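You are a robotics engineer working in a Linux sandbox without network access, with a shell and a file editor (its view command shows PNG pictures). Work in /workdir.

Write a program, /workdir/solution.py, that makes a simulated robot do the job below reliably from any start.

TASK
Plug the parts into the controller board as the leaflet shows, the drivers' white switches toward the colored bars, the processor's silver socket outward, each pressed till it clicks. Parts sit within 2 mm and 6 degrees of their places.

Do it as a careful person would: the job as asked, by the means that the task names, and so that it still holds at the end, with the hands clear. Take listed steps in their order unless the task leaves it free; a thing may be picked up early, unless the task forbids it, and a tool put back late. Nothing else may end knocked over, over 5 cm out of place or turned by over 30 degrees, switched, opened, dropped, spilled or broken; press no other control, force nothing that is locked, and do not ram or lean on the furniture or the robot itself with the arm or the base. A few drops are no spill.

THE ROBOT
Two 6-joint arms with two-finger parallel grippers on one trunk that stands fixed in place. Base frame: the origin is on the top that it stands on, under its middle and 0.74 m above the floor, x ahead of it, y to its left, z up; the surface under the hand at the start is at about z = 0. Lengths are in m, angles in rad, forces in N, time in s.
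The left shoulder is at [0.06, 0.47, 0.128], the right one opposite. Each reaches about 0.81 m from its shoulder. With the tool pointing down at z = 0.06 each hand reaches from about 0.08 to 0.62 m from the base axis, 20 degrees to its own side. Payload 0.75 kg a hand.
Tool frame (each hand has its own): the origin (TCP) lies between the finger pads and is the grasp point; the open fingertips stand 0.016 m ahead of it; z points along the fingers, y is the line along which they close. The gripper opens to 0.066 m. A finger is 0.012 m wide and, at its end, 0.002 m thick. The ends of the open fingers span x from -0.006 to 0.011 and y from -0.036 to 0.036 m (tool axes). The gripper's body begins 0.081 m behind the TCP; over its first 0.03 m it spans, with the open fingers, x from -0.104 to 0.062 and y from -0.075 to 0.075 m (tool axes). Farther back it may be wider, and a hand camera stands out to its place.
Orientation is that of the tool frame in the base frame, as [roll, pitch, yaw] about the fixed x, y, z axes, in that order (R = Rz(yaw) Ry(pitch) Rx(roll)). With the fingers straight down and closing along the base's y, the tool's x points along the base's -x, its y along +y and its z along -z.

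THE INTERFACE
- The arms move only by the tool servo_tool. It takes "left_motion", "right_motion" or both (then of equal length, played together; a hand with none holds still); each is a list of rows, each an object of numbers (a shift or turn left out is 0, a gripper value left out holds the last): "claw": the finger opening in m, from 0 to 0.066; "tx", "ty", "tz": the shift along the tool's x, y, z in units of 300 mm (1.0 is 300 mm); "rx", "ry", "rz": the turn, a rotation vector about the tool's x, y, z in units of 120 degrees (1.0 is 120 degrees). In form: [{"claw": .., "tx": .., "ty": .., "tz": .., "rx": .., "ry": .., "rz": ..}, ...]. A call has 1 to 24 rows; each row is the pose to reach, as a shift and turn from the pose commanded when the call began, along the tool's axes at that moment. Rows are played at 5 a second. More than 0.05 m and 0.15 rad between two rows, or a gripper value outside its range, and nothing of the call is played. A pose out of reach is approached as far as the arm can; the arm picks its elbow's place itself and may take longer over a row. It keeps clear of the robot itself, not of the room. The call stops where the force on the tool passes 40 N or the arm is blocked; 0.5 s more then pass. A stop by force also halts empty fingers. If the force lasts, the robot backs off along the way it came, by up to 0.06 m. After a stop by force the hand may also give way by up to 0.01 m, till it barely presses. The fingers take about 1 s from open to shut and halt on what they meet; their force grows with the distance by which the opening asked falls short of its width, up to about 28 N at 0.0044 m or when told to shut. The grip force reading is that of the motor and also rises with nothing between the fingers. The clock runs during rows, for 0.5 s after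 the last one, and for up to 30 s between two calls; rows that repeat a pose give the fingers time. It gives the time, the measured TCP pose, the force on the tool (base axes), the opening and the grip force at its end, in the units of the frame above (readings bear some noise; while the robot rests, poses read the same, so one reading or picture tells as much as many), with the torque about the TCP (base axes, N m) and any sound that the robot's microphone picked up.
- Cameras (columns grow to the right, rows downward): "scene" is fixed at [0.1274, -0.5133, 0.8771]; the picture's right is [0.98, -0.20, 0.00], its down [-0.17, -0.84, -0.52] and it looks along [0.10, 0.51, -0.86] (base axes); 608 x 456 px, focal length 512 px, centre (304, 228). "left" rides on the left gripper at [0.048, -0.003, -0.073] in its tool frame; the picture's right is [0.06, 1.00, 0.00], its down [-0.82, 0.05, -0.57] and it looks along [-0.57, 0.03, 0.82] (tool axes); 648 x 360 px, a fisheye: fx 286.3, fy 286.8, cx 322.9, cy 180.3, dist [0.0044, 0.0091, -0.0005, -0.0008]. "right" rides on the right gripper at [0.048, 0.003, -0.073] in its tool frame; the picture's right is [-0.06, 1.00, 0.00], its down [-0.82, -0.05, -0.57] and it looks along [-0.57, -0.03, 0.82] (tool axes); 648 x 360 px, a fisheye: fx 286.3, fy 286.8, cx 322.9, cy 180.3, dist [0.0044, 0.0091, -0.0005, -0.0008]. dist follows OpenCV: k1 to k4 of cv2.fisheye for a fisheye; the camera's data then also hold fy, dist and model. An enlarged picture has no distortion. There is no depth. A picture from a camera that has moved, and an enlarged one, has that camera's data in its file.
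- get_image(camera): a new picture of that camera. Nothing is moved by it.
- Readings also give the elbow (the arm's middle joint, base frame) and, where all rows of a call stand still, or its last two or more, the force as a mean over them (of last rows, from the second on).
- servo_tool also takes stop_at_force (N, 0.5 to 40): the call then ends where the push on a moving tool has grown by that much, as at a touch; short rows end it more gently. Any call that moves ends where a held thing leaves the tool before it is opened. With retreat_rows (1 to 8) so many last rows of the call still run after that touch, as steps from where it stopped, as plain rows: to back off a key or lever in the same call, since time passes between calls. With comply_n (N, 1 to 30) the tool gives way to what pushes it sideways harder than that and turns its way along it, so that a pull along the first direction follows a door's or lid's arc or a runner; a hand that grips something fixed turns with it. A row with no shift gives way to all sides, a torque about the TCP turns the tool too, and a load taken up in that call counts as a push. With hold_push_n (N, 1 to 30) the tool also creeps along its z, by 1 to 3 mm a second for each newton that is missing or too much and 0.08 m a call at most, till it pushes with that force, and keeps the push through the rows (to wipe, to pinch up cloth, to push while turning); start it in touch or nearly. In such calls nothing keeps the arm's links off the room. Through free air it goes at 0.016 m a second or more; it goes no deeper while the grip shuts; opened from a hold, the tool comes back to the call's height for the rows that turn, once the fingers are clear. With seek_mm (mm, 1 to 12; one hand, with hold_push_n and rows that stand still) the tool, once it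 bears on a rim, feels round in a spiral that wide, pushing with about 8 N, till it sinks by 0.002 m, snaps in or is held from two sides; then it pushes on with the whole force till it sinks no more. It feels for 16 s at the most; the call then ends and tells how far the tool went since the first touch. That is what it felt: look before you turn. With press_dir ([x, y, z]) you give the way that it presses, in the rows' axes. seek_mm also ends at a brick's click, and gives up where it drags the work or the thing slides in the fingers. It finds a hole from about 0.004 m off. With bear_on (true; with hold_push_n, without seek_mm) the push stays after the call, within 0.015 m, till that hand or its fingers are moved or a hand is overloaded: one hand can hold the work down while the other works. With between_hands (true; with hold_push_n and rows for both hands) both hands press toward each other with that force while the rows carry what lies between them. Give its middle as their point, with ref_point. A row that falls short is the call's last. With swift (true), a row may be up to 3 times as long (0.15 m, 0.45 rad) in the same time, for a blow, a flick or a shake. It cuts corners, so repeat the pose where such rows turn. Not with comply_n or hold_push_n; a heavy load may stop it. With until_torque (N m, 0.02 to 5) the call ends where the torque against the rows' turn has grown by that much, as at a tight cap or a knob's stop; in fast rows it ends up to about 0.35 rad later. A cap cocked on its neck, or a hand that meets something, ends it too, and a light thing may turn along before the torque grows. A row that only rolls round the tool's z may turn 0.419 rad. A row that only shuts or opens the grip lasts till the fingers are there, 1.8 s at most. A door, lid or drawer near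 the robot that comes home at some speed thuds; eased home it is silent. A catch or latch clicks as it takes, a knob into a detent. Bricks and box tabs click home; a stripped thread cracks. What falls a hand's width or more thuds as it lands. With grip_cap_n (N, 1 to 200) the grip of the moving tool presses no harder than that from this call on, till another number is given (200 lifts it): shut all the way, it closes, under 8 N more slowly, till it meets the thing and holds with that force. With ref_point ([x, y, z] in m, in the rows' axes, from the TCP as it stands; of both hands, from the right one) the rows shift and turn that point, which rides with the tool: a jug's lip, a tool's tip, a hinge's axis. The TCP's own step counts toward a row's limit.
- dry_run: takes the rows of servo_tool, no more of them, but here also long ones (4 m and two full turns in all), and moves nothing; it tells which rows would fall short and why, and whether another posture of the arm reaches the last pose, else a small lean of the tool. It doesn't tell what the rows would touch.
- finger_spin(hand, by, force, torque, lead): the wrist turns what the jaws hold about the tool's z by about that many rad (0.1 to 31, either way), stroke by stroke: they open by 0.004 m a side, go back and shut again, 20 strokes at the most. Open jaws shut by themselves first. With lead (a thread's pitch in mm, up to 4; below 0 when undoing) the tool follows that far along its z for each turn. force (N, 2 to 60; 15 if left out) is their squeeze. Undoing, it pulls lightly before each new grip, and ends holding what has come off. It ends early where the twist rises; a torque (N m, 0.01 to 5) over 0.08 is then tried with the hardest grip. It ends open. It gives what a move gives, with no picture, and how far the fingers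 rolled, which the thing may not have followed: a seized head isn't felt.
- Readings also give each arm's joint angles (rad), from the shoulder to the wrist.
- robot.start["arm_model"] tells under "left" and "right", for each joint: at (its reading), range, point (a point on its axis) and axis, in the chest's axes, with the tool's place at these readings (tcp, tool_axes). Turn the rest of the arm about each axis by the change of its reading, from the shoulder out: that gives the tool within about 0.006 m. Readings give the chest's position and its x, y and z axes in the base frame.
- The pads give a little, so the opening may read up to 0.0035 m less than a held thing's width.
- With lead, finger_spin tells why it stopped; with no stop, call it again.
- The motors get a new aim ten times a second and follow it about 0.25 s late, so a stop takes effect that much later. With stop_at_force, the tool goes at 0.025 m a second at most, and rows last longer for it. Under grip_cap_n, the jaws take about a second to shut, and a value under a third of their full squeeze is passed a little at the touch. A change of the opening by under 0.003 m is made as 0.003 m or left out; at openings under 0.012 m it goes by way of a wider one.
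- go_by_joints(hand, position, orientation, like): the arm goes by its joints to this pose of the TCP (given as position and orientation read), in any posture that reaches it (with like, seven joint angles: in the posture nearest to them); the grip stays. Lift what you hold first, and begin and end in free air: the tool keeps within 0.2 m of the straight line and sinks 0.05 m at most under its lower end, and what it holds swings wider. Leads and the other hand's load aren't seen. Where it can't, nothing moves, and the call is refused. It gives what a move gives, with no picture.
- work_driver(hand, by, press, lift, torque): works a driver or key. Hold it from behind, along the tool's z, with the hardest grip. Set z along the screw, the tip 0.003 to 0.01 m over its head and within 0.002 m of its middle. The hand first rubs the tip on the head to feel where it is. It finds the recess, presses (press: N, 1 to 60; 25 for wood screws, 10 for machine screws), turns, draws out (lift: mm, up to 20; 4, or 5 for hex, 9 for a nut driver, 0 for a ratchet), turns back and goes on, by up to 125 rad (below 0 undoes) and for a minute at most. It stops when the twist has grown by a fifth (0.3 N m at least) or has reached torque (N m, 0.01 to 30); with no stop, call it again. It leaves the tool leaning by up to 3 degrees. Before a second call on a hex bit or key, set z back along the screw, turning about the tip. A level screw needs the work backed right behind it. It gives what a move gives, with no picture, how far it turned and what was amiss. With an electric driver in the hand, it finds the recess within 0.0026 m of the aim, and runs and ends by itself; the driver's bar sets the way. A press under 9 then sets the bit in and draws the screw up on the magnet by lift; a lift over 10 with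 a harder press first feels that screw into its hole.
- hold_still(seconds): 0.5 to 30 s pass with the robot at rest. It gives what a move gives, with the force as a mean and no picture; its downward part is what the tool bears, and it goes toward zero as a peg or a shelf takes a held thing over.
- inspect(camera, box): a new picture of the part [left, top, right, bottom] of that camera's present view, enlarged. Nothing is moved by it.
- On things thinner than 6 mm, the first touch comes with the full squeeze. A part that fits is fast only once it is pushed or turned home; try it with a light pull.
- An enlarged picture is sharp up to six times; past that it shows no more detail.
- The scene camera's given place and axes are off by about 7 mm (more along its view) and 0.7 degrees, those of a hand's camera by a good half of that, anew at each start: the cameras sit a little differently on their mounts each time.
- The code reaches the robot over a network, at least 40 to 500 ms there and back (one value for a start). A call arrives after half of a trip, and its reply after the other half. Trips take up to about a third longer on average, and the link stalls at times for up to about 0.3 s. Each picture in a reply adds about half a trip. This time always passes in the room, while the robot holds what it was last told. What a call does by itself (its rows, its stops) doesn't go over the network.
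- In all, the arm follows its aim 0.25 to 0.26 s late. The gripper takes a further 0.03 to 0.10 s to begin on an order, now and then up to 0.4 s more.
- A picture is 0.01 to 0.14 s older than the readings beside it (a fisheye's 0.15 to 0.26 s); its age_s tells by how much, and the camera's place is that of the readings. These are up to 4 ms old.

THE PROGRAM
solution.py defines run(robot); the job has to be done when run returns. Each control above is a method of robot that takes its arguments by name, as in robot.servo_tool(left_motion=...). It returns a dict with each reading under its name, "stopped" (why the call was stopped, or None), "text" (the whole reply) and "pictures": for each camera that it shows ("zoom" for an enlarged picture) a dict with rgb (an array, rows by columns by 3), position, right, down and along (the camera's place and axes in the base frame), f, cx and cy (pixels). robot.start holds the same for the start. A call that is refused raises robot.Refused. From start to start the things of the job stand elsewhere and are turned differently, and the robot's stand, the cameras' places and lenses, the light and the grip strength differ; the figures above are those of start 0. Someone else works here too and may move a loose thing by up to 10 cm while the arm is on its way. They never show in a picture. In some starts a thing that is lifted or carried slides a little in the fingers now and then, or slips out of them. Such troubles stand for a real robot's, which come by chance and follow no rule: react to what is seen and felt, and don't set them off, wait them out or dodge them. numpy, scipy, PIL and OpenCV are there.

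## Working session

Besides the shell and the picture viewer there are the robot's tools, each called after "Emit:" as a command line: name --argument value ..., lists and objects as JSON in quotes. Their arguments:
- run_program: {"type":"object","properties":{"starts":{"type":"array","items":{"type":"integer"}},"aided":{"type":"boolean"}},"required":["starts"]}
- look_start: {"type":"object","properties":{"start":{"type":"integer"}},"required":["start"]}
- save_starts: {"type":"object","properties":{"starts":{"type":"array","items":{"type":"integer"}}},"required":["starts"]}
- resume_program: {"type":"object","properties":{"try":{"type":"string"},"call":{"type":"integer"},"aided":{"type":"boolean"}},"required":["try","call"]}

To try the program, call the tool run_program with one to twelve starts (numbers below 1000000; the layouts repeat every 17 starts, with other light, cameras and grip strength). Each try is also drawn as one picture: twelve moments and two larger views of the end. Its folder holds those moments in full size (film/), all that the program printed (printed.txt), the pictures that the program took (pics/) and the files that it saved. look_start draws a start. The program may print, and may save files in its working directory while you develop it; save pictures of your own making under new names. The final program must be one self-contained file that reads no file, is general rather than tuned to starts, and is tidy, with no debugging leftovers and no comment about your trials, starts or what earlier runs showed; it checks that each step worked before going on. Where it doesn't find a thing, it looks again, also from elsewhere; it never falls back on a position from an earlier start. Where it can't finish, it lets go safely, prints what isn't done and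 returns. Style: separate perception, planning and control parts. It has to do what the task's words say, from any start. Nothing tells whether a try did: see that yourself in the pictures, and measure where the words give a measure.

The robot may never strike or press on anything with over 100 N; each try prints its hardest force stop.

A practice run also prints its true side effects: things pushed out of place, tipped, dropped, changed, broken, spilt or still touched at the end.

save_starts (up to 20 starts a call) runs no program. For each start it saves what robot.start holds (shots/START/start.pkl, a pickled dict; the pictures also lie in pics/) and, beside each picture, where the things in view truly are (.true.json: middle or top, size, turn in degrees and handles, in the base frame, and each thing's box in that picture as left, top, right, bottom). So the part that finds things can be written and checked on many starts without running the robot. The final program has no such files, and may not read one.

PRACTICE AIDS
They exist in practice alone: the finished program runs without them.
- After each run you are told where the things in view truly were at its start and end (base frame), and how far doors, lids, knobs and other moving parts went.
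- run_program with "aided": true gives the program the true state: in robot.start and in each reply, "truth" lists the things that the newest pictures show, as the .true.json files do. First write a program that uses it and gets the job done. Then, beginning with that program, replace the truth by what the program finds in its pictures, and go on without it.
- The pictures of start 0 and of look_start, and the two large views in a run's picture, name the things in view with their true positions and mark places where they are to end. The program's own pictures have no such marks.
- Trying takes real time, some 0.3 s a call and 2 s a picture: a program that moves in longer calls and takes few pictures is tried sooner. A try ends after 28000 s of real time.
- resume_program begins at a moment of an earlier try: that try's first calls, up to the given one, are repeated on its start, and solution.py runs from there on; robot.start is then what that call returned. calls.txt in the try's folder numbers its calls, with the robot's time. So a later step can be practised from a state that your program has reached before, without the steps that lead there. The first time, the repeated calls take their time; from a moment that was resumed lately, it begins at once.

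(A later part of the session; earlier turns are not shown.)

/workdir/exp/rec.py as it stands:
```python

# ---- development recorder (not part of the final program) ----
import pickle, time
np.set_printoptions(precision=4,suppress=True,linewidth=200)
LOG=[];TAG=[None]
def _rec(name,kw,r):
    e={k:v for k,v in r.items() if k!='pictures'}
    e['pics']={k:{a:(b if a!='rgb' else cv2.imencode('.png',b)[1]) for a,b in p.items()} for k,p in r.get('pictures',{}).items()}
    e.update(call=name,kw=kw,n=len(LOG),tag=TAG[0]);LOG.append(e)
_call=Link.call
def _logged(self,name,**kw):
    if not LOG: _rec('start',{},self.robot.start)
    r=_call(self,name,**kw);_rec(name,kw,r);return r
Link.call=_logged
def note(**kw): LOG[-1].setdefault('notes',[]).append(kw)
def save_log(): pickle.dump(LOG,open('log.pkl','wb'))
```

Emit:
run_program --starts '[0,4,5,9,14,15]' --aided true

```text
start 0: the program ran to its end; ended at 66 s after 34 calls; force stops 0; side effects: none; picture: runs/012_start0/film.png
truly, at the start (base frame, m): blue stepper driver middle [0.177, 0.037, 0.014], turned -37.0 degrees; green terminal block middle [0.13, -0.011, 0.011], turned 89.0 degrees; blue stepper driver middle [0.312, 0.229, 0.014], turned 87.0 degrees; green terminal block middle [0.482, -0.233, 0.011], turned -138.0 degrees; blue stepper driver middle [0.23, 0.151, 0.014], turned -18.0 degrees; green terminal block middle [0.151, -0.248, 0.011], turned 167.0 degrees; gold stepper driver middle [0.425, 0.333, 0.011], turned 132.0 degrees; green terminal block middle [0.534, -0.211, 0.011], turned -41.0 degrees; gold stepper driver middle [0.118, 0.126, 0.011], turned -174.0 degrees; green terminal block middle [0.531, -0.007, 0.011], turned -9.0 degrees; gold stepper driver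 middle [0.52, 0.06, 0.011], turned 157.0 degrees; green terminal block middle [0.292, -0.286, 0.011], turned 90.0 degrees; red processor module middle [0.108, -0.1, 0.012], turned 87.0 degrees; black relay middle [0.472, -0.281, 0.018], turned -96.0 degrees; red fuse middle [0.408, 0.165, 0.002], turned 14.0 degrees; yellow fuse middle [0.505, -0.129, 0.002], turned 49.0 degrees
truly, at the end (base frame, m): blue stepper driver middle [0.177, 0.037, 0.014], turned -37.0 degrees; green terminal block middle [0.13, -0.011, 0.011], turned 89.0 degrees; blue stepper driver middle [0.312, 0.229, 0.014], turned 87.0 degrees; green terminal block middle [0.482, -0.233, 0.011], turned -138.0 degrees; blue stepper driver middle [0.23, 0.151, 0.014], turned -18.0 degrees; green terminal block middle [0.151, -0.248, 0.011], turned 167.0 degrees; gold stepper driver middle [0.425, 0.333, 0.011], turned 132.0 degrees; green terminal block middle [0.534, -0.211, 0.011], turned -41.0 degrees; gold stepper driver middle [0.118, 0.126, 0.011], turned -174.0 degrees; green terminal block middle [0.531, -0.007, 0.011], turned -9.0 degrees; gold stepper driver middle [0.52, 0.06, 0.011], turned 157.0 degrees; green terminal block middle [0.292, -0.286, 0.011], turned 90.0 degrees; red processor module middle [0.108, -0.1, 0.012], turned 87.0 degrees; black relay middle [0.472, -0.281, 0.018], turned -96.0 degrees; red fuse middle [0.408, 0.165, 0.002], turned 14.0 degrees; yellow fuse middle [0.505, -0.129, 0.002], turned 49.0 degrees

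start 4: the program ran to its end; ended at 64 s after 34 calls; force stops 0; side effects: none; picture: runs/012_start4/film.png
truly, at the start (base frame, m): blue stepper driver middle [0.271, 0.252, 0.014], turned -106.0 degrees; green terminal block middle [0.434, -0.153, 0.011], turned -67.0 degrees; blue stepper driver middle [0.425, 0.279, 0.014], turned 131.0 degrees; green terminal block middle [0.188, -0.255, 0.011], turned -114.0 degrees; blue stepper driver middle [0.095, 0.18, 0.014], turned 47.0 degrees; green terminal block middle [0.089, -0.093, 0.011], turned -136.0 degrees; gold stepper driver middle [0.101, 0.1, 0.011], turned 120.0 degrees; green terminal block middle [0.083, -0.313, 0.011], turned 23.0 degrees; gold stepper driver middle [0.162, 0.126, 0.011], turned -110.0 degrees; green terminal block middle [0.253, -0.29, 0.011], turned 136.0 degrees; gold stepper driver middle [0.309, 0.378, 0.011], turned 178.0 degrees; green terminal block middle [0.344, -0.288, 0.011], turned -167.0 degrees; red processor module middle [0.343, 0.231, 0.012], turned -70.0 degrees; black relay middle [0.419, -0.087, 0.018], turned 6.0 degrees; red fuse middle [0.422, 0.043, 0.002], turned -124.0 degrees; yellow fuse middle [0.157, -0.133, 0.002], turned 63.0 degrees
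truly, at the end (base frame, m): blue stepper driver middle [0.271, 0.252, 0.014], turned -106.0 degrees; green terminal block middle [0.434, -0.153, 0.011], turned -67.0 degrees; blue stepper driver middle [0.425, 0.279, 0.014], turned 131.0 degrees; green terminal block middle [0.188, -0.255, 0.011], turned -114.0 degrees; blue stepper driver middle [0.095, 0.18, 0.014], turned 47.0 degrees; green terminal block middle [0.089, -0.093, 0.011], turned -136.0 degrees; gold stepper driver middle [0.101, 0.1, 0.011], turned 120.0 degrees; green terminal block middle [0.083, -0.313, 0.011], turned 23.0 degrees; gold stepper driver middle [0.162, 0.126, 0.011], turned -110.0 degrees; green terminal block middle [0.253, -0.29, 0.011], turned 136.0 degrees; gold stepper driver middle [0.309, 0.378, 0.011], turned 178.0 degrees; green terminal block middle [0.344, -0.288, 0.011], turned -167.0 degrees; red processor module middle [0.343, 0.231, 0.012], turned -70.0 degrees; black relay middle [0.419, -0.087, 0.018], turned 6.0 degrees; red fuse middle [0.422, 0.043, 0.002], turned -124.0 degrees; yellow fuse middle [0.157, -0.133, 0.002], turned 63.0 degrees

start 5: the program ran to its end; ended at 67 s after 34 calls; force stops 0; side effects: none; picture: runs/012_start5/film.png
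truly, at the start (base frame, m): blue stepper driver middle [0.507, -0.164, 0.014], turned 75.0 degrees; green terminal block middle [0.56, -0.365, 0.011], turned -123.0 degrees; blue stepper driver middle [0.384, 0.11, 0.014], turned -78.0 degrees; green terminal block middle [0.292, -0.32, 0.011], turned -56.0 degrees; blue stepper driver middle [0.521, 0.031, 0.014], turned 161.0 degrees; green terminal block middle [0.301, -0.494, 0.011], turned 30.0 degrees; gold stepper driver middle [0.256, 0.201, 0.011], turned -95.0 degrees; green terminal block middle [0.184, -0.334, 0.011], turned 106.0 degrees; gold stepper driver middle [0.246, 0.121, 0.011], turned 122.0 degrees; green terminal block middle [0.638, -0.362, 0.011], turned -67.0 degrees; gold stepper driver middle [0.089, 0.022, 0.011], turned 34.0 degrees; green terminal block middle [0.198, -0.208, 0.011], turned 66.0 degrees; red processor module middle [0.318, 0.123, 0.012], turned -16.0 degrees; black relay middle [0.207, 0.023, 0.018], turned -68.0 degrees; red fuse middle [0.243, -0.268, 0.002], turned 39.0 degrees; yellow fuse middle [0.493, -0.272, 0.002], turned 154.0 degrees
truly, at the end (base frame, m): blue stepper driver middle [0.507, -0.164, 0.014], turned 75.0 degrees; green terminal block middle [0.56, -0.365, 0.011], turned -123.0 degrees; blue stepper driver middle [0.384, 0.11, 0.014], turned -78.0 degrees; green terminal block middle [0.292, -0.32, 0.011], turned -56.0 degrees; blue stepper driver middle [0.521, 0.031, 0.014], turned 161.0 degrees; green terminal block middle [0.301, -0.494, 0.011], turned 30.0 degrees; gold stepper driver middle [0.256, 0.201, 0.011], turned -95.0 degrees; green terminal block middle [0.184, -0.334, 0.011], turned 106.0 degrees; gold stepper driver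 middle [0.246, 0.121, 0.011], turned 122.0 degrees; green terminal block middle [0.638, -0.362, 0.011], turned -67.0 degrees; gold stepper driver middle [0.089, 0.022, 0.011], turned 34.0 degrees; green terminal block middle [0.198, -0.208, 0.011], turned 66.0 degrees; red processor module middle [0.318, 0.123, 0.012], turned -16.0 degrees; black relay middle [0.207, 0.023, 0.018], turned -68.0 degrees; red fuse middle [0.243, -0.268, 0.002], turned 39.0 degrees; yellow fuse middle [0.493, -0.272, 0.002], turned 154.0 degrees

start 9: the program ran to its end; ended at 71 s after 34 calls; force stops 0; side effects: none; picture: runs/012_start9/film.png
truly, at the start (base frame, m): blue stepper driver middle [0.492, 0.285, 0.014], turned 63.0 degrees; green terminal block middle [0.476, -0.196, 0.011], turned 66.0 degrees; blue stepper driver middle [0.53, 0.226, 0.014], turned -157.0 degrees; green terminal block middle [0.326, -0.175, 0.011], turned 35.0 degrees; blue stepper driver middle [0.393, 0.307, 0.014], turned -117.0 degrees; green terminal block middle [0.271, 0.127, 0.011], turned 177.0 degrees; gold stepper driver middle [0.179, 0.242, 0.011], turned -36.0 degrees; green terminal block middle [0.119, -0.011, 0.011], turned -67.0 degrees; gold stepper driver middle [0.244, 0.084, 0.011], turned -111.0 degrees; green terminal block middle [0.553, -0.214, 0.011], turned -32.0 degrees; gold stepper driver middle [0.565, 0.328, 0.011], turned -6.0 degrees; green terminal block middle [0.36, -0.214, 0.011], turned 102.0 degrees; red processor module middle [0.276, 0.251, 0.012], turned 71.0 degrees; black relay middle [0.327, -0.128, 0.018], turned -10.0 degrees; red fuse middle [0.128, -0.097, 0.002], turned -38.0 degrees; yellow fuse middle [0.124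, 0.058, 0.002], turned 114.0 degrees
truly, at the end (base frame, m): blue stepper driver middle [0.492, 0.285, 0.014], turned 63.0 degrees; green terminal block middle [0.476, -0.196, 0.011], turned 66.0 degrees; blue stepper driver middle [0.53, 0.226, 0.014], turned -157.0 degrees; green terminal block middle [0.326, -0.175, 0.011], turned 35.0 degrees; blue stepper driver middle [0.393, 0.307, 0.014], turned -117.0 degrees; green terminal block middle [0.271, 0.127, 0.011], turned 177.0 degrees; gold stepper driver middle [0.179, 0.242, 0.011], turned -36.0 degrees; green terminal block middle [0.119, -0.011, 0.011], turned -67.0 degrees; gold stepper driver middle [0.244, 0.084, 0.011], turned -111.0 degrees; green terminal block middle [0.553, -0.214, 0.011], turned -32.0 degrees; gold stepper driver middle [0.565, 0.328, 0.011], turned -6.0 degrees; green terminal block middle [0.36, -0.214, 0.011], turned 102.0 degrees; red processor module middle [0.276, 0.251, 0.012], turned 71.0 degrees; black relay middle [0.327, -0.128, 0.018], turned -10.0 degrees; red fuse middle [0.128, -0.097, 0.002], turned -38.0 degrees; yellow fuse middle [0.124, 0.058, 0.002], turned 114.0 degrees

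start 14: the program ran to its end; ended at 64 s after 34 calls; force stops 0; side effects: none; picture: runs/012_start14/film.png
truly, at the start (base frame, m): blue stepper driver middle [0.471, 0.045, 0.014], turned -107.0 degrees; green terminal block middle [0.373, -0.321, 0.011], turned -33.0 degrees; blue stepper driver middle [0.493, 0.313, 0.014], turned 130.0 degrees; green terminal block middle [0.327, -0.17, 0.011], turned -108.0 degrees; blue stepper driver middle [0.324, 0.289, 0.014], turned -57.0 degrees; green terminal block middle [0.506, -0.218, 0.011], turned -54.0 degrees; gold stepper driver middle [0.22, 0.174, 0.011], turned 6.0 degrees; green terminal block middle [0.128, 0.059, 0.011], turned 161.0 degrees; gold stepper driver middle [0.086, 0.194, 0.011], turned -75.0 degrees; green terminal block middle [0.463, -0.184, 0.011], turned -23.0 degrees; gold stepper driver middle [0.309, 0.37, 0.011], turned -163.0 degrees; green terminal block middle [0.406, -0.236, 0.011], turned 0.0 degrees; red processor module middle [0.405, 0.31, 0.012], turned -49.0 degrees; black relay middle [0.083, 0.072, 0.018], turned 0.0 degrees; red fuse middle [0.263, -0.094, 0.004], turned 80.0 degrees; yellow fuse middle [0.354, -0.234, 0.002], turned -147.0 degrees
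truly, at the end (base frame, m): blue stepper driver middle [0.471, 0.045, 0.014], turned -107.0 degrees; green terminal block middle [0.373, -0.321, 0.011], turned -33.0 degrees; blue stepper driver middle [0.493, 0.313, 0.014], turned 130.0 degrees; green terminal block middle [0.327, -0.17, 0.011], turned -108.0 degrees; blue stepper driver middle [0.324, 0.289, 0.014], turned -57.0 degrees; green terminal block middle [0.506, -0.218, 0.011], turned -54.0 degrees; gold stepper driver middle [0.22, 0.174, 0.011], turned 6.0 degrees; green terminal block middle [0.128, 0.059, 0.011], turned 161.0 degrees; gold stepper driver middle [0.086, 0.194, 0.011], turned -75.0 degrees; green terminal block middle [0.463, -0.184, 0.011], turned -23.0 degrees; gold stepper driver middle [0.309, 0.37, 0.011], turned -163.0 degrees; green terminal block middle [0.406, -0.236, 0.011], turned 0.0 degrees; red processor module middle [0.405, 0.31, 0.012], turned -49.0 degrees; black relay middle [0.083, 0.072, 0.018], turned 0.0 degrees; red fuse middle [0.263, -0.094, 0.004], turned 80.0 degrees; yellow fuse middle [0.354, -0.234, 0.002], turned -147.0 degrees

start 15: the program ran to its end; ended at 64 s after 34 calls; force stops 0; side effects: none; picture: runs/012_start15/film.png
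truly, at the start (base frame, m): blue stepper driver middle [0.467, 0.036, 0.014], turned 47.0 degrees; green terminal block middle [0.235, -0.028, 0.011], turned -85.0 degrees; blue stepper driver middle [0.398, 0.335, 0.014], turned -15.0 degrees; green terminal block middle [0.447, -0.011, 0.011], turned -89.0 degrees; blue stepper driver middle [0.398, 0.481, 0.014], turned 159.0 degrees; green terminal block middle [0.38, -0.132, 0.011], turned -93.0 degrees; gold stepper driver middle [0.472, 0.11, 0.011], turned -143.0 degrees; green terminal block middle [0.529, -0.251, 0.011], turned -176.0 degrees; gold stepper driver middle [0.415, 0.275, 0.011], turned 150.0 degrees; green terminal block middle [0.131, -0.056, 0.011], turned -171.0 degrees; gold stepper driver middle [0.192, 0.374, 0.011], turned -158.0 degrees; green terminal block middle [0.213, -0.186, 0.011], turned 19.0 degrees; red processor module middle [0.108, 0.057, 0.012], turned 150.0 degrees; black relay middle [0.362, -0.263, 0.018], turned 35.0 degrees; red fuse middle [0.305, 0.218, 0.003], turned -125.0 degrees; yellow fuse middle [0.182, 0.142, 0.002], turned -10.0 degrees
truly, at the end (base frame, m): blue stepper driver middle [0.467, 0.036, 0.014], turned 47.0 degrees; green terminal block middle [0.235, -0.028, 0.011], turned -85.0 degrees; blue stepper driver middle [0.398, 0.335, 0.014], turned -15.0 degrees; green terminal block middle [0.447, -0.011, 0.011], turned -89.0 degrees; blue stepper driver middle [0.398, 0.481, 0.014], turned 159.0 degrees; green terminal block middle [0.38, -0.132, 0.011], turned -93.0 degrees; gold stepper driver middle [0.472, 0.11, 0.011], turned -143.0 degrees; green terminal block middle [0.529, -0.251, 0.011], turned -176.0 degrees; gold stepper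 driver middle [0.415, 0.275, 0.011], turned 150.0 degrees; green terminal block middle [0.131, -0.056, 0.011], turned -171.0 degrees; gold stepper driver middle [0.192, 0.374, 0.011], turned -158.0 degrees; green terminal block middle [0.213, -0.186, 0.011], turned 19.0 degrees; red processor module middle [0.108, 0.057, 0.012], turned 150.0 degrees; black relay middle [0.362, -0.263, 0.018], turned 35.0 degrees; red fuse middle [0.305, 0.218, 0.003], turned -125.0 degrees; yellow fuse middle [0.182, 0.142, 0.002], turned -10.0 degrees
```

```bash
cd /workdir; ls; wc -l src/*.py exp/*.py; cat mk.sh
```

```text
__pycache__
exp
mk.sh
mont.py
pics
runs
shots
solution.py
src
start0
tmp
   78 src/a_geom.py
  123 src/b_shape.py
  128 src/c_models.py
  155 src/d_fit.py
   72 src/e_match.py
  104 src/f_calib.py
   63 src/h_chain.py
   78 src/m_arm.py
   59 exp/base.py
   21 exp/cb.py
   29 exp/cp.py
   17 exp/e1.py
   23 exp/e2.py
   31 exp/e3.py
   41 exp/e4.py
   18 exp/e5.py
   63 exp/e6.py
   19 exp/e7.py
   14 exp/e8.py
   19 exp/fg.py
   41 exp/fg2.py
   13 exp/fg3.py
   28 exp/ke.py
   25 exp/kin.py
   20 exp/lg.py
   19 exp/lib.py
   19 exp/notes.py
   77 exp/pm.py
   62 exp/pp.py
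   14 exp/r1.py
   16 exp/rec.py
   13 exp/t7.py
   25 exp/tc.py
   16 exp/tk.py
   16 exp/tq.py
 1559 total
#!/bin/bash
# mk.sh exp/eN.py : experiment build ; mk.sh : final build
cd /workdir
if [ -z "$1" ]; then cat src/*.py > solution.py; else cat src/*.py exp/rec.py "$@" > solution.py; fi
python -m py_compile solution.py && wc -l solution.py
```

```bash
cd /workdir; cat src/a_geom.py src/b_shape.py src/c_models.py
```

```text
import itertools
from dataclasses import dataclass, field

import cv2
import numpy as np
from scipy.spatial import ConvexHull
from scipy.spatial.transform import Rotation

MM = 0.001
DEG = np.pi / 180
X, Y, Z = np.eye(3)


# ======================================================================================
# Geometry
# ======================================================================================

def turn(axis, angle=1.0):
    return cv2.Rodrigues(np.asarray(axis, float) * angle)[0]


def turn_vector(rotation):
    return Rotation.from_matrix(rotation).as_rotvec()


def pose(position=(0, 0, 0), rotation=None):
    matrix = np.eye(4)
    matrix[:3, 3] = position
    if rotation is not None:
        matrix[:3, :3] = rotation
    return matrix


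def inverse(matrix):
    return pose(-matrix[:3, :3].T @ matrix[:3, 3], matrix[:3, :3].T)


def apply(matrix, points):
    return np.asarray(points) @ matrix[:3, :3].T + matrix[:3, 3]


def shifted(matrix, shift):
    return pose(matrix[:3, 3] + shift, matrix[:3, :3])


def nudged(matrix, step):
    """The pose after a shift and a turn about its own origin, both in the outer axes."""
    return pose(matrix[:3, 3] + step[:3], turn(step[3:]) @ matrix[:3, :3])


def step_between(start, goal):
    return np.r_[goal[:3, 3] - start[:3, 3], turn_vector(goal[:3, :3] @ start[:3, :3].T)]


def gap(start, goal):
    """Distance and angle between two poses."""
    step = step_between(start, goal)
    return np.linalg.norm(step[:3]), np.linalg.norm(step[3:])


def unit(vectors):
    return vectors / np.maximum(np.linalg.norm(vectors, axis=-1, keepdims=True), 1e-12)


def heading(vector):
    return np.arctan2(vector[1], vector[0])


def stiffness(shift_sigma, turn_sigma):
    """Information matrix of a pose that is known within these standard deviations."""
    return np.diag(1 / np.r_[np.ones(3) * shift_sigma, np.ones(3) * turn_sigma] ** 2)


def levelled(seen, rest):
    """The pose `rest` slid and turned on the table so as to lie nearest to `seen`."""
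    relative = seen[:3, :3] @ rest[:3, :3].T
    yaw = np.arctan2(relative[1, 0] - relative[0, 1], relative[0, 0] + relative[1, 1])
    return pose((seen[0, 3], seen[1, 3], rest[2, 3]), turn(Z, yaw) @ rest[:3, :3])


# ======================================================================================
# Models: things made of coloured boxes
# ======================================================================================

COLOURS = {
    "table": (125, 170, 210), "green": (45, 175, 95), "pcb": (35, 85, 50), "black": (42, 42, 45),
    "white": (205, 205, 210), "steel": (150, 148, 145), "brass": (125, 100, 50), "blue": (8, 60, 160),
    "gold": (190, 135, 30), "red": (185, 35, 42), "yellow": (215, 190, 35), "sky": (55, 120, 220),
    "sand": (205, 165, 70), "plate": (185, 185, 195), "copper": (200, 165, 115),
}


def box(colour, x, y, z, size_x, size_y, bevel=0.0, disc=False):
    """A box in mm: the middle of its footprint, its range of heights and its footprint's size.

    A box that is flat along one axis is a print on a face."""
    return ((x - size_x / 2, y - size_y / 2, z[0]), (x + size_x / 2, y + size_y / 2, z[-1]), colour, bevel, disc)


def row(count, pitch):
    return (np.arange(count) - (count - 1) / 2) * pitch


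class Shape:
    """Boxes along the axes of one frame, with points sampled on their edges."""

    def __init__(self, boxes, spacing=0.8):
        self.boxes = boxes
        self.low = np.array([b[0] for b in boxes], float) * MM
        self.high = np.array([b[1] for b in boxes], float) * MM
        self.colour = np.array([COLOURS[b[2]] for b in boxes], float)
        self.bevel = np.array([b[3] for b in boxes]) * MM
        self.disc = np.array([b[4] for b in boxes])
        self.solid = (self.high - self.low).min(axis=1) > 0
        self.corners = np.array([c for i in np.flatnonzero(self.solid)
                                 for c in itertools.product(*zip(self.low[i], self.high[i]))])
        self.middle = (self.corners.min(axis=0) + self.corners.max(axis=0)) / 2
        self.radius = np.linalg.norm(self.corners - self.middle, axis=1).max()
        samples = [(i, *edge) for i in range(len(boxes)) for edge in self._edges(i, spacing * MM)]
        self.owner = np.concatenate([np.full(len(share), i) for i, share, _ in samples])
        self.share = np.concatenate([share for _, share, _ in samples])
        self.tangent = np.concatenate([np.broadcast_to(tangent, share.shape) for _, share, tangent in samples])
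        self.points = self.low[self.owner] + self.share * (self.high - self.low)[self.owner]

    def _edges(self, index, spacing):
        """Each edge's samples as shares of the box's size, with the edge's direction."""
        size = self.high[index] - self.low[index]
        if self.disc[index]:
            angle = np.linspace(0, 2 * np.pi, max(8, int(np.pi * size[0] / spacing)), endpoint=False)
            cos, sin, one = np.cos(angle), np.sin(angle), np.ones_like(angle)
            yield np.c_[(1 + cos) / 2, (1 + sin) / 2, one], np.c_[-sin, cos, 0 * one]
            return
        for axis in np.flatnonzero(size > 0.9 * MM):
            stride = spacing * max(1.0, size[axis] / (40 * spacing))
            count = max(1, int(round(size[axis] / stride)) - 1)
            others = [k for k in range(3) if k != axis]
            for ends in itertools.product(*[(0, 1) if size[k] > 0 else (0,) for k in others]):
                share = np.empty((count, 3))
                share[:, axis] = np.arange(1, count + 1) / (count + 1)
                share[:, others] = ends
                yield share, np.eye(3)[axis]

    def cast(self, origin, rays, prints=False):
        """For each ray: how far along it the first box lies, which box (-1: none) and which face axis."""
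        rays = np.where(np.abs(rays) < 1e-9, 1e-9, rays)
        reach = np.full(len(rays), np.inf)
        which = np.full(len(rays), -1)
        face = np.zeros(len(rays), int)
        ray_x, ray_y, ray_z = 1 / rays.T
        for i in np.flatnonzero(self.solid | prints):
            pad = 0 if self.solid[i] else 0.02 * MM * (1 + i / len(self.solid))
            low, high = self.low[i] - pad - origin, self.high[i] + pad - origin
            ends = [(low[k] * r, high[k] * r) for k, r in enumerate((ray_x, ray_y, ray_z))]
            entry = [np.minimum(a, b) for a, b in ends]
            near = np.maximum(np.maximum(entry[0], entry[1]), entry[2])
            far = np.minimum(np.minimum(np.maximum(*ends[0]), np.maximum(*ends[1])), np.maximum(*ends[2]))
            hit = np.flatnonzero((near <= far) & (near > 0) & (near < reach))
            if self.disc[i]:
                radial = (near[hit, None] * rays[hit] - (low + high) / 2)[:, :2]
                hit = hit[np.linalg.norm(radial, axis=1) < (high[0] - low[0]) / 2]
            reach[hit], which[hit] = near[hit], i
            face[hit] = np.argmax([e[hit] for e in entry], axis=0)
        return reach, which, face

    def outline_points(self, eye):
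        """The edge samples, moved onto the rounded edges as they show from this eye point."""
        outward = np.where((self.share == 0) | (self.share == 1), 2 * self.share - 1, 0)
        across = unit(np.cross(self.tangent, self.points - eye))
        across *= np.where(np.sum(across * outward, axis=1) < 0, -1, 1)[:, None]
        is_outline = np.all(across * outward >= -1e-9, axis=1)
        normal = np.where(is_outline[:, None], across, unit(outward))
        return self.points + self.bevel[self.owner, None] * (normal - outward)


class Wedges:
    """Dark tapered bars, each given by the corners of its two ends. Only their outline counts as an edge."""

    def __init__(self, bars, sampled=1.0):
        self.planes = [ConvexHull(np.vstack(bar)).equations for bar in bars]
        self.solid = np.ones(len(bars), bool)
        self.colour = np.full((len(bars), 3), 30.0)
        lines = []
        for i, (tip, base) in enumerate(bars):
            for k in range(4):
                lines += [(i, tip[k], tip[k - 1], 10), (i, tip[k], tip[k] + sampled * (base[k] - tip[k]), 40)]
        self.owner = np.concatenate([np.full(count, i) for i, _, _, count in lines])
        self.points = np.concatenate([np.linspace(a, b, count + 2)[1:-1] for _, a, b, count in lines])
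        self.tangent = np.concatenate([np.tile(unit(b - a), (count, 1)) for _, a, b, count in lines])

    def cast(self, origin, rays, prints=False):
        reach, which = np.full(len(rays), np.inf), np.full(len(rays), -1)
        for i, planes in enumerate(self.planes):
            slope = rays @ planes[:, :3].T
            along = -(planes[:, :3] @ origin + planes[:, 3]) / np.where(slope == 0, 1e-12, slope)
            near, far = np.where(slope < 0, along, -np.inf).max(axis=1), np.where(slope < 0, np.inf, along).min(axis=1)
            hit = (near <= far) & (near > 0) & (near < reach)
            reach[hit], which[hit] = near[hit], i
        return reach, which, np.zeros(len(rays), int)

    def outline_points(self, eye):
        return self.points


def pin_rows(count, half_gap, along_x):
    """Two header strips with their pins, under a small circuit board."""
    boxes = []
    for side in (-half_gap, half_gap):
        parts = [("black", 0, (6, 8.5), 2.54 * count, 2.5)] + [("brass", at, (0, 6), 0.8, 0.8) for at in row(count, 2.54)]
        for colour, at, z, length, width in parts:
            boxes.append(box(colour, at, side, z, length, width) if along_x else box(colour, side, at, z, width, length))
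    return boxes


def block_boxes():
    boxes = [box("green", 0, 0, (7.8, 21.7), 21, 13.9, 0.8), box("green", 0, 0, (0, 7.8), 18.9, 9.8, 0.6)]
    for x in row(4, 5.08):
        boxes += [box("steel", x, 0, (21.7,), 3.7, 3.7, disc=True), box("black", x, 0, (21.7,), 0.66, 3)]
        boxes += [box("black", x, y, (11.3, 16.4), 3.4, 0) for y in (-6.95, 6.95)]
    return boxes


def driver_boxes(colour, top):
    return ([box("black", 0, 0, (8.5, 10.1), 24, 32), box(colour, 0, 4.5, (10.1, 12.7), 18.1, 21),
             box("white", 0, -12.05, (10.1, 14.1), 12.1, 6.05, 0.4)]
            + [box(colour, x, 4.5, (12.7, top), 1.5, 21) for x in row(6, 3.32)]
            + [box("black", x, -12.05, (14.1,), 1.65, 1.65) for x in row(3, 3.5)] + pin_rows(10, 10.16, False))


def processor_boxes():
    return [box("red", 0, 0, (8.5, 10.1), 62, 19.7), box("steel", -20.55, 0, (10.1, 23.5), 21, 15.9, 0.4),
            box("black", 4, 0, (10.1, 11.3), 12, 12), box("black", 18.5, 0, (10.1, 10.9), 5.7, 5.7),
            box("white", 26, 0, (10.1, 12.2), 4.1, 4.1)] + pin_rows(22, 7.62, True)


def relay_boxes():
    return ([box("black", 0, 0, (10.1, 35.9), 25.9, 25.8, 1.0), box("white", 0, 0, (35.9,), 18.3, 8.2)]
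            + [box("steel", x, y, (0, 10.1), 0.8, 6.4) for x in (-8, 8) for y in (-6, 6)])


def fuse_boxes(colour):
    return ([box(colour, 0, 0, (6.6, 16.9), 18, 4.6, 0.6), box(colour, 0, 0, (16.9, 19.1), 19.1, 5.2, 0.6)]
            + [box("steel", x, 0, (0, 6.6), 5.3, 0.7) for x in (-4.7, 4.7)])


PCB_TOP = 11.6
COLUMNS = row(6, 42)


def board_boxes(contacts=True):
    """The board's frame: x from J1 to J6, y toward the motor sockets, z up from the table."""
    level = (PCB_TOP,)
    boxes = [box("plate", 0, 0, (0, 2), 294, 184), box("pcb", 0, 0, (PCB_TOP - 1.6, PCB_TOP), 269.8, 159.8)]
    boxes += [box("white", x, y, (PCB_TOP + 1.2,), 5.6, 5.6, disc=True) for x in (-129, 0, 129) for y in (-74, 74)]

    def socket(x, y, size, height, holes, hole_size):
        boxes.append(box("black", x, y, (PCB_TOP, PCB_TOP + height), *size))
        if contacts:
            boxes.extend(box("brass", x + a, y + b, (PCB_TOP + height,), *hole_size) for a, b in holes)

    for number, x in enumerate(COLUMNS):
        boxes += [box("sky" if number < 3 else "sand", x, -13, level, 24.15, 4.15),
                  box("white", x, 8, (PCB_TOP + 5.3,), 6.5, 6.5, disc=True)]
        for side in (-1, 1):
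            wall = (PCB_TOP, PCB_TOP + 9)
            boxes += [box("green", x, 58 + side * 6.47, wall, 24.2, 2.3), box("green", x + side * 10.95, 58, wall, 2.3, 15.24)]
            socket(x + side * 10.16, 8, (5.6, 28.2), 8.5, [(0, b) for b in row(10, 2.54)], (1.8, 1.8))
    for side in (-1, 1):
        socket(-80, -48 + side * 7.62, (58.7, 5.6), 8.5, [(a, 0) for a in row(22, 2.54)], (1.8, 1.8))
        socket(100 + side * 8, -48, (5.6, 23), 11, [(0, -6), (0, 6)], (2, 7.5))
    for x, colour in ((0, "red"), (44, "yellow")):
        socket(x, -48, (19.2, 5.6), 9, [(-4.7, 0), (4.7, 0)], (6.4, 2))
        boxes.append(box(colour, x, -57, level, 20.15, 5.15))
    return boxes


BOARD = Shape(board_boxes(), spacing=1.5)
PLAIN_BOARD = Shape(board_boxes(contacts=False), spacing=3)

FINGERTIP = np.array([3.5, 0, 16]) * MM


def fingers(opening, length=0.04):
    """Both fingers in the tool's frame. They toe in, so it is their tips that hold a thing."""
    def end(side, back):
        low_x, high_x = -1.5 * MM - 0.373 * back, 8.56 * MM + 0.188 * back
        inner, outer = opening / 2 - 0.12 * MM + 0.103 * back, opening / 2 + 1.33 * MM + 0.456 * back
        return np.array([(x, side * y, FINGERTIP[2] - back)
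                         for x, y in ((low_x, inner), (high_x, inner), (high_x, outer), (low_x, outer))])
    return Wedges([(end(side, 0), end(side, length)) for side in (-1, 1)], sampled=0.85)


@dataclass(frozen=True, eq=False)
class Kind:
    name: str
    shape: Shape
    symmetric: bool           # whether it also fits its socket turned by half a turn
    mouth: float              # the socket's height over the circuit board
    stroke: float             # how far the part goes into the socket


BLOCK = Kind("terminal block", Shape(block_boxes()), True, 9 * MM, 7.8 * MM)
BLUE_DRIVER = Kind("blue driver", Shape(driver_boxes("blue", 27.1)), False, 8.5 * MM, 6 * MM)
GOLD_DRIVER = Kind("gold driver", Shape(driver_boxes("gold", 22.1)), False, 8.5 * MM, 6 * MM)
PROCESSOR = Kind("processor", Shape(processor_boxes()), False, 8.5 * MM, 6 * MM)
RED_FUSE = Kind("red fuse", Shape(fuse_boxes("red"), 0.5), True, 9 * MM, 6.6 * MM)
YELLOW_FUSE = Kind("yellow fuse", Shape(fuse_boxes("yellow"), 0.5), True, 9 * MM, 6.6 * MM)
RELAY = Kind("relay", Shape(relay_boxes()), True, 11 * MM, 10.1 * MM)


@dataclass(frozen=True, eq=False)
class Slot:
    name: str
    kind: Kind
    x: float
    y: float

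    def seat(self, height=0.0):
        """The part's pose on the board, this far above being home."""
        return pose((self.x * MM, self.y * MM, PCB_TOP * MM + self.kind.mouth - self.kind.stroke + height))


LEAFLET_STEPS = [
    [Slot(f"MOTOR {n + 1}", BLOCK, x, 58) for n, x in enumerate(COLUMNS)],
    [Slot(f"J{n + 1}", BLUE_DRIVER, COLUMNS[n], 8) for n in range(3)],
    [Slot(f"J{n + 1}", GOLD_DRIVER, COLUMNS[n], 8) for n in range(3, 6)],
    [Slot("the processor's socket", PROCESSOR, -80, -48)],
    [Slot("10 A", RED_FUSE, 0, -48), Slot("20 A", YELLOW_FUSE, 44, -48)],
    [Slot("the relay's socket", RELAY, 100, -48)],
]
```

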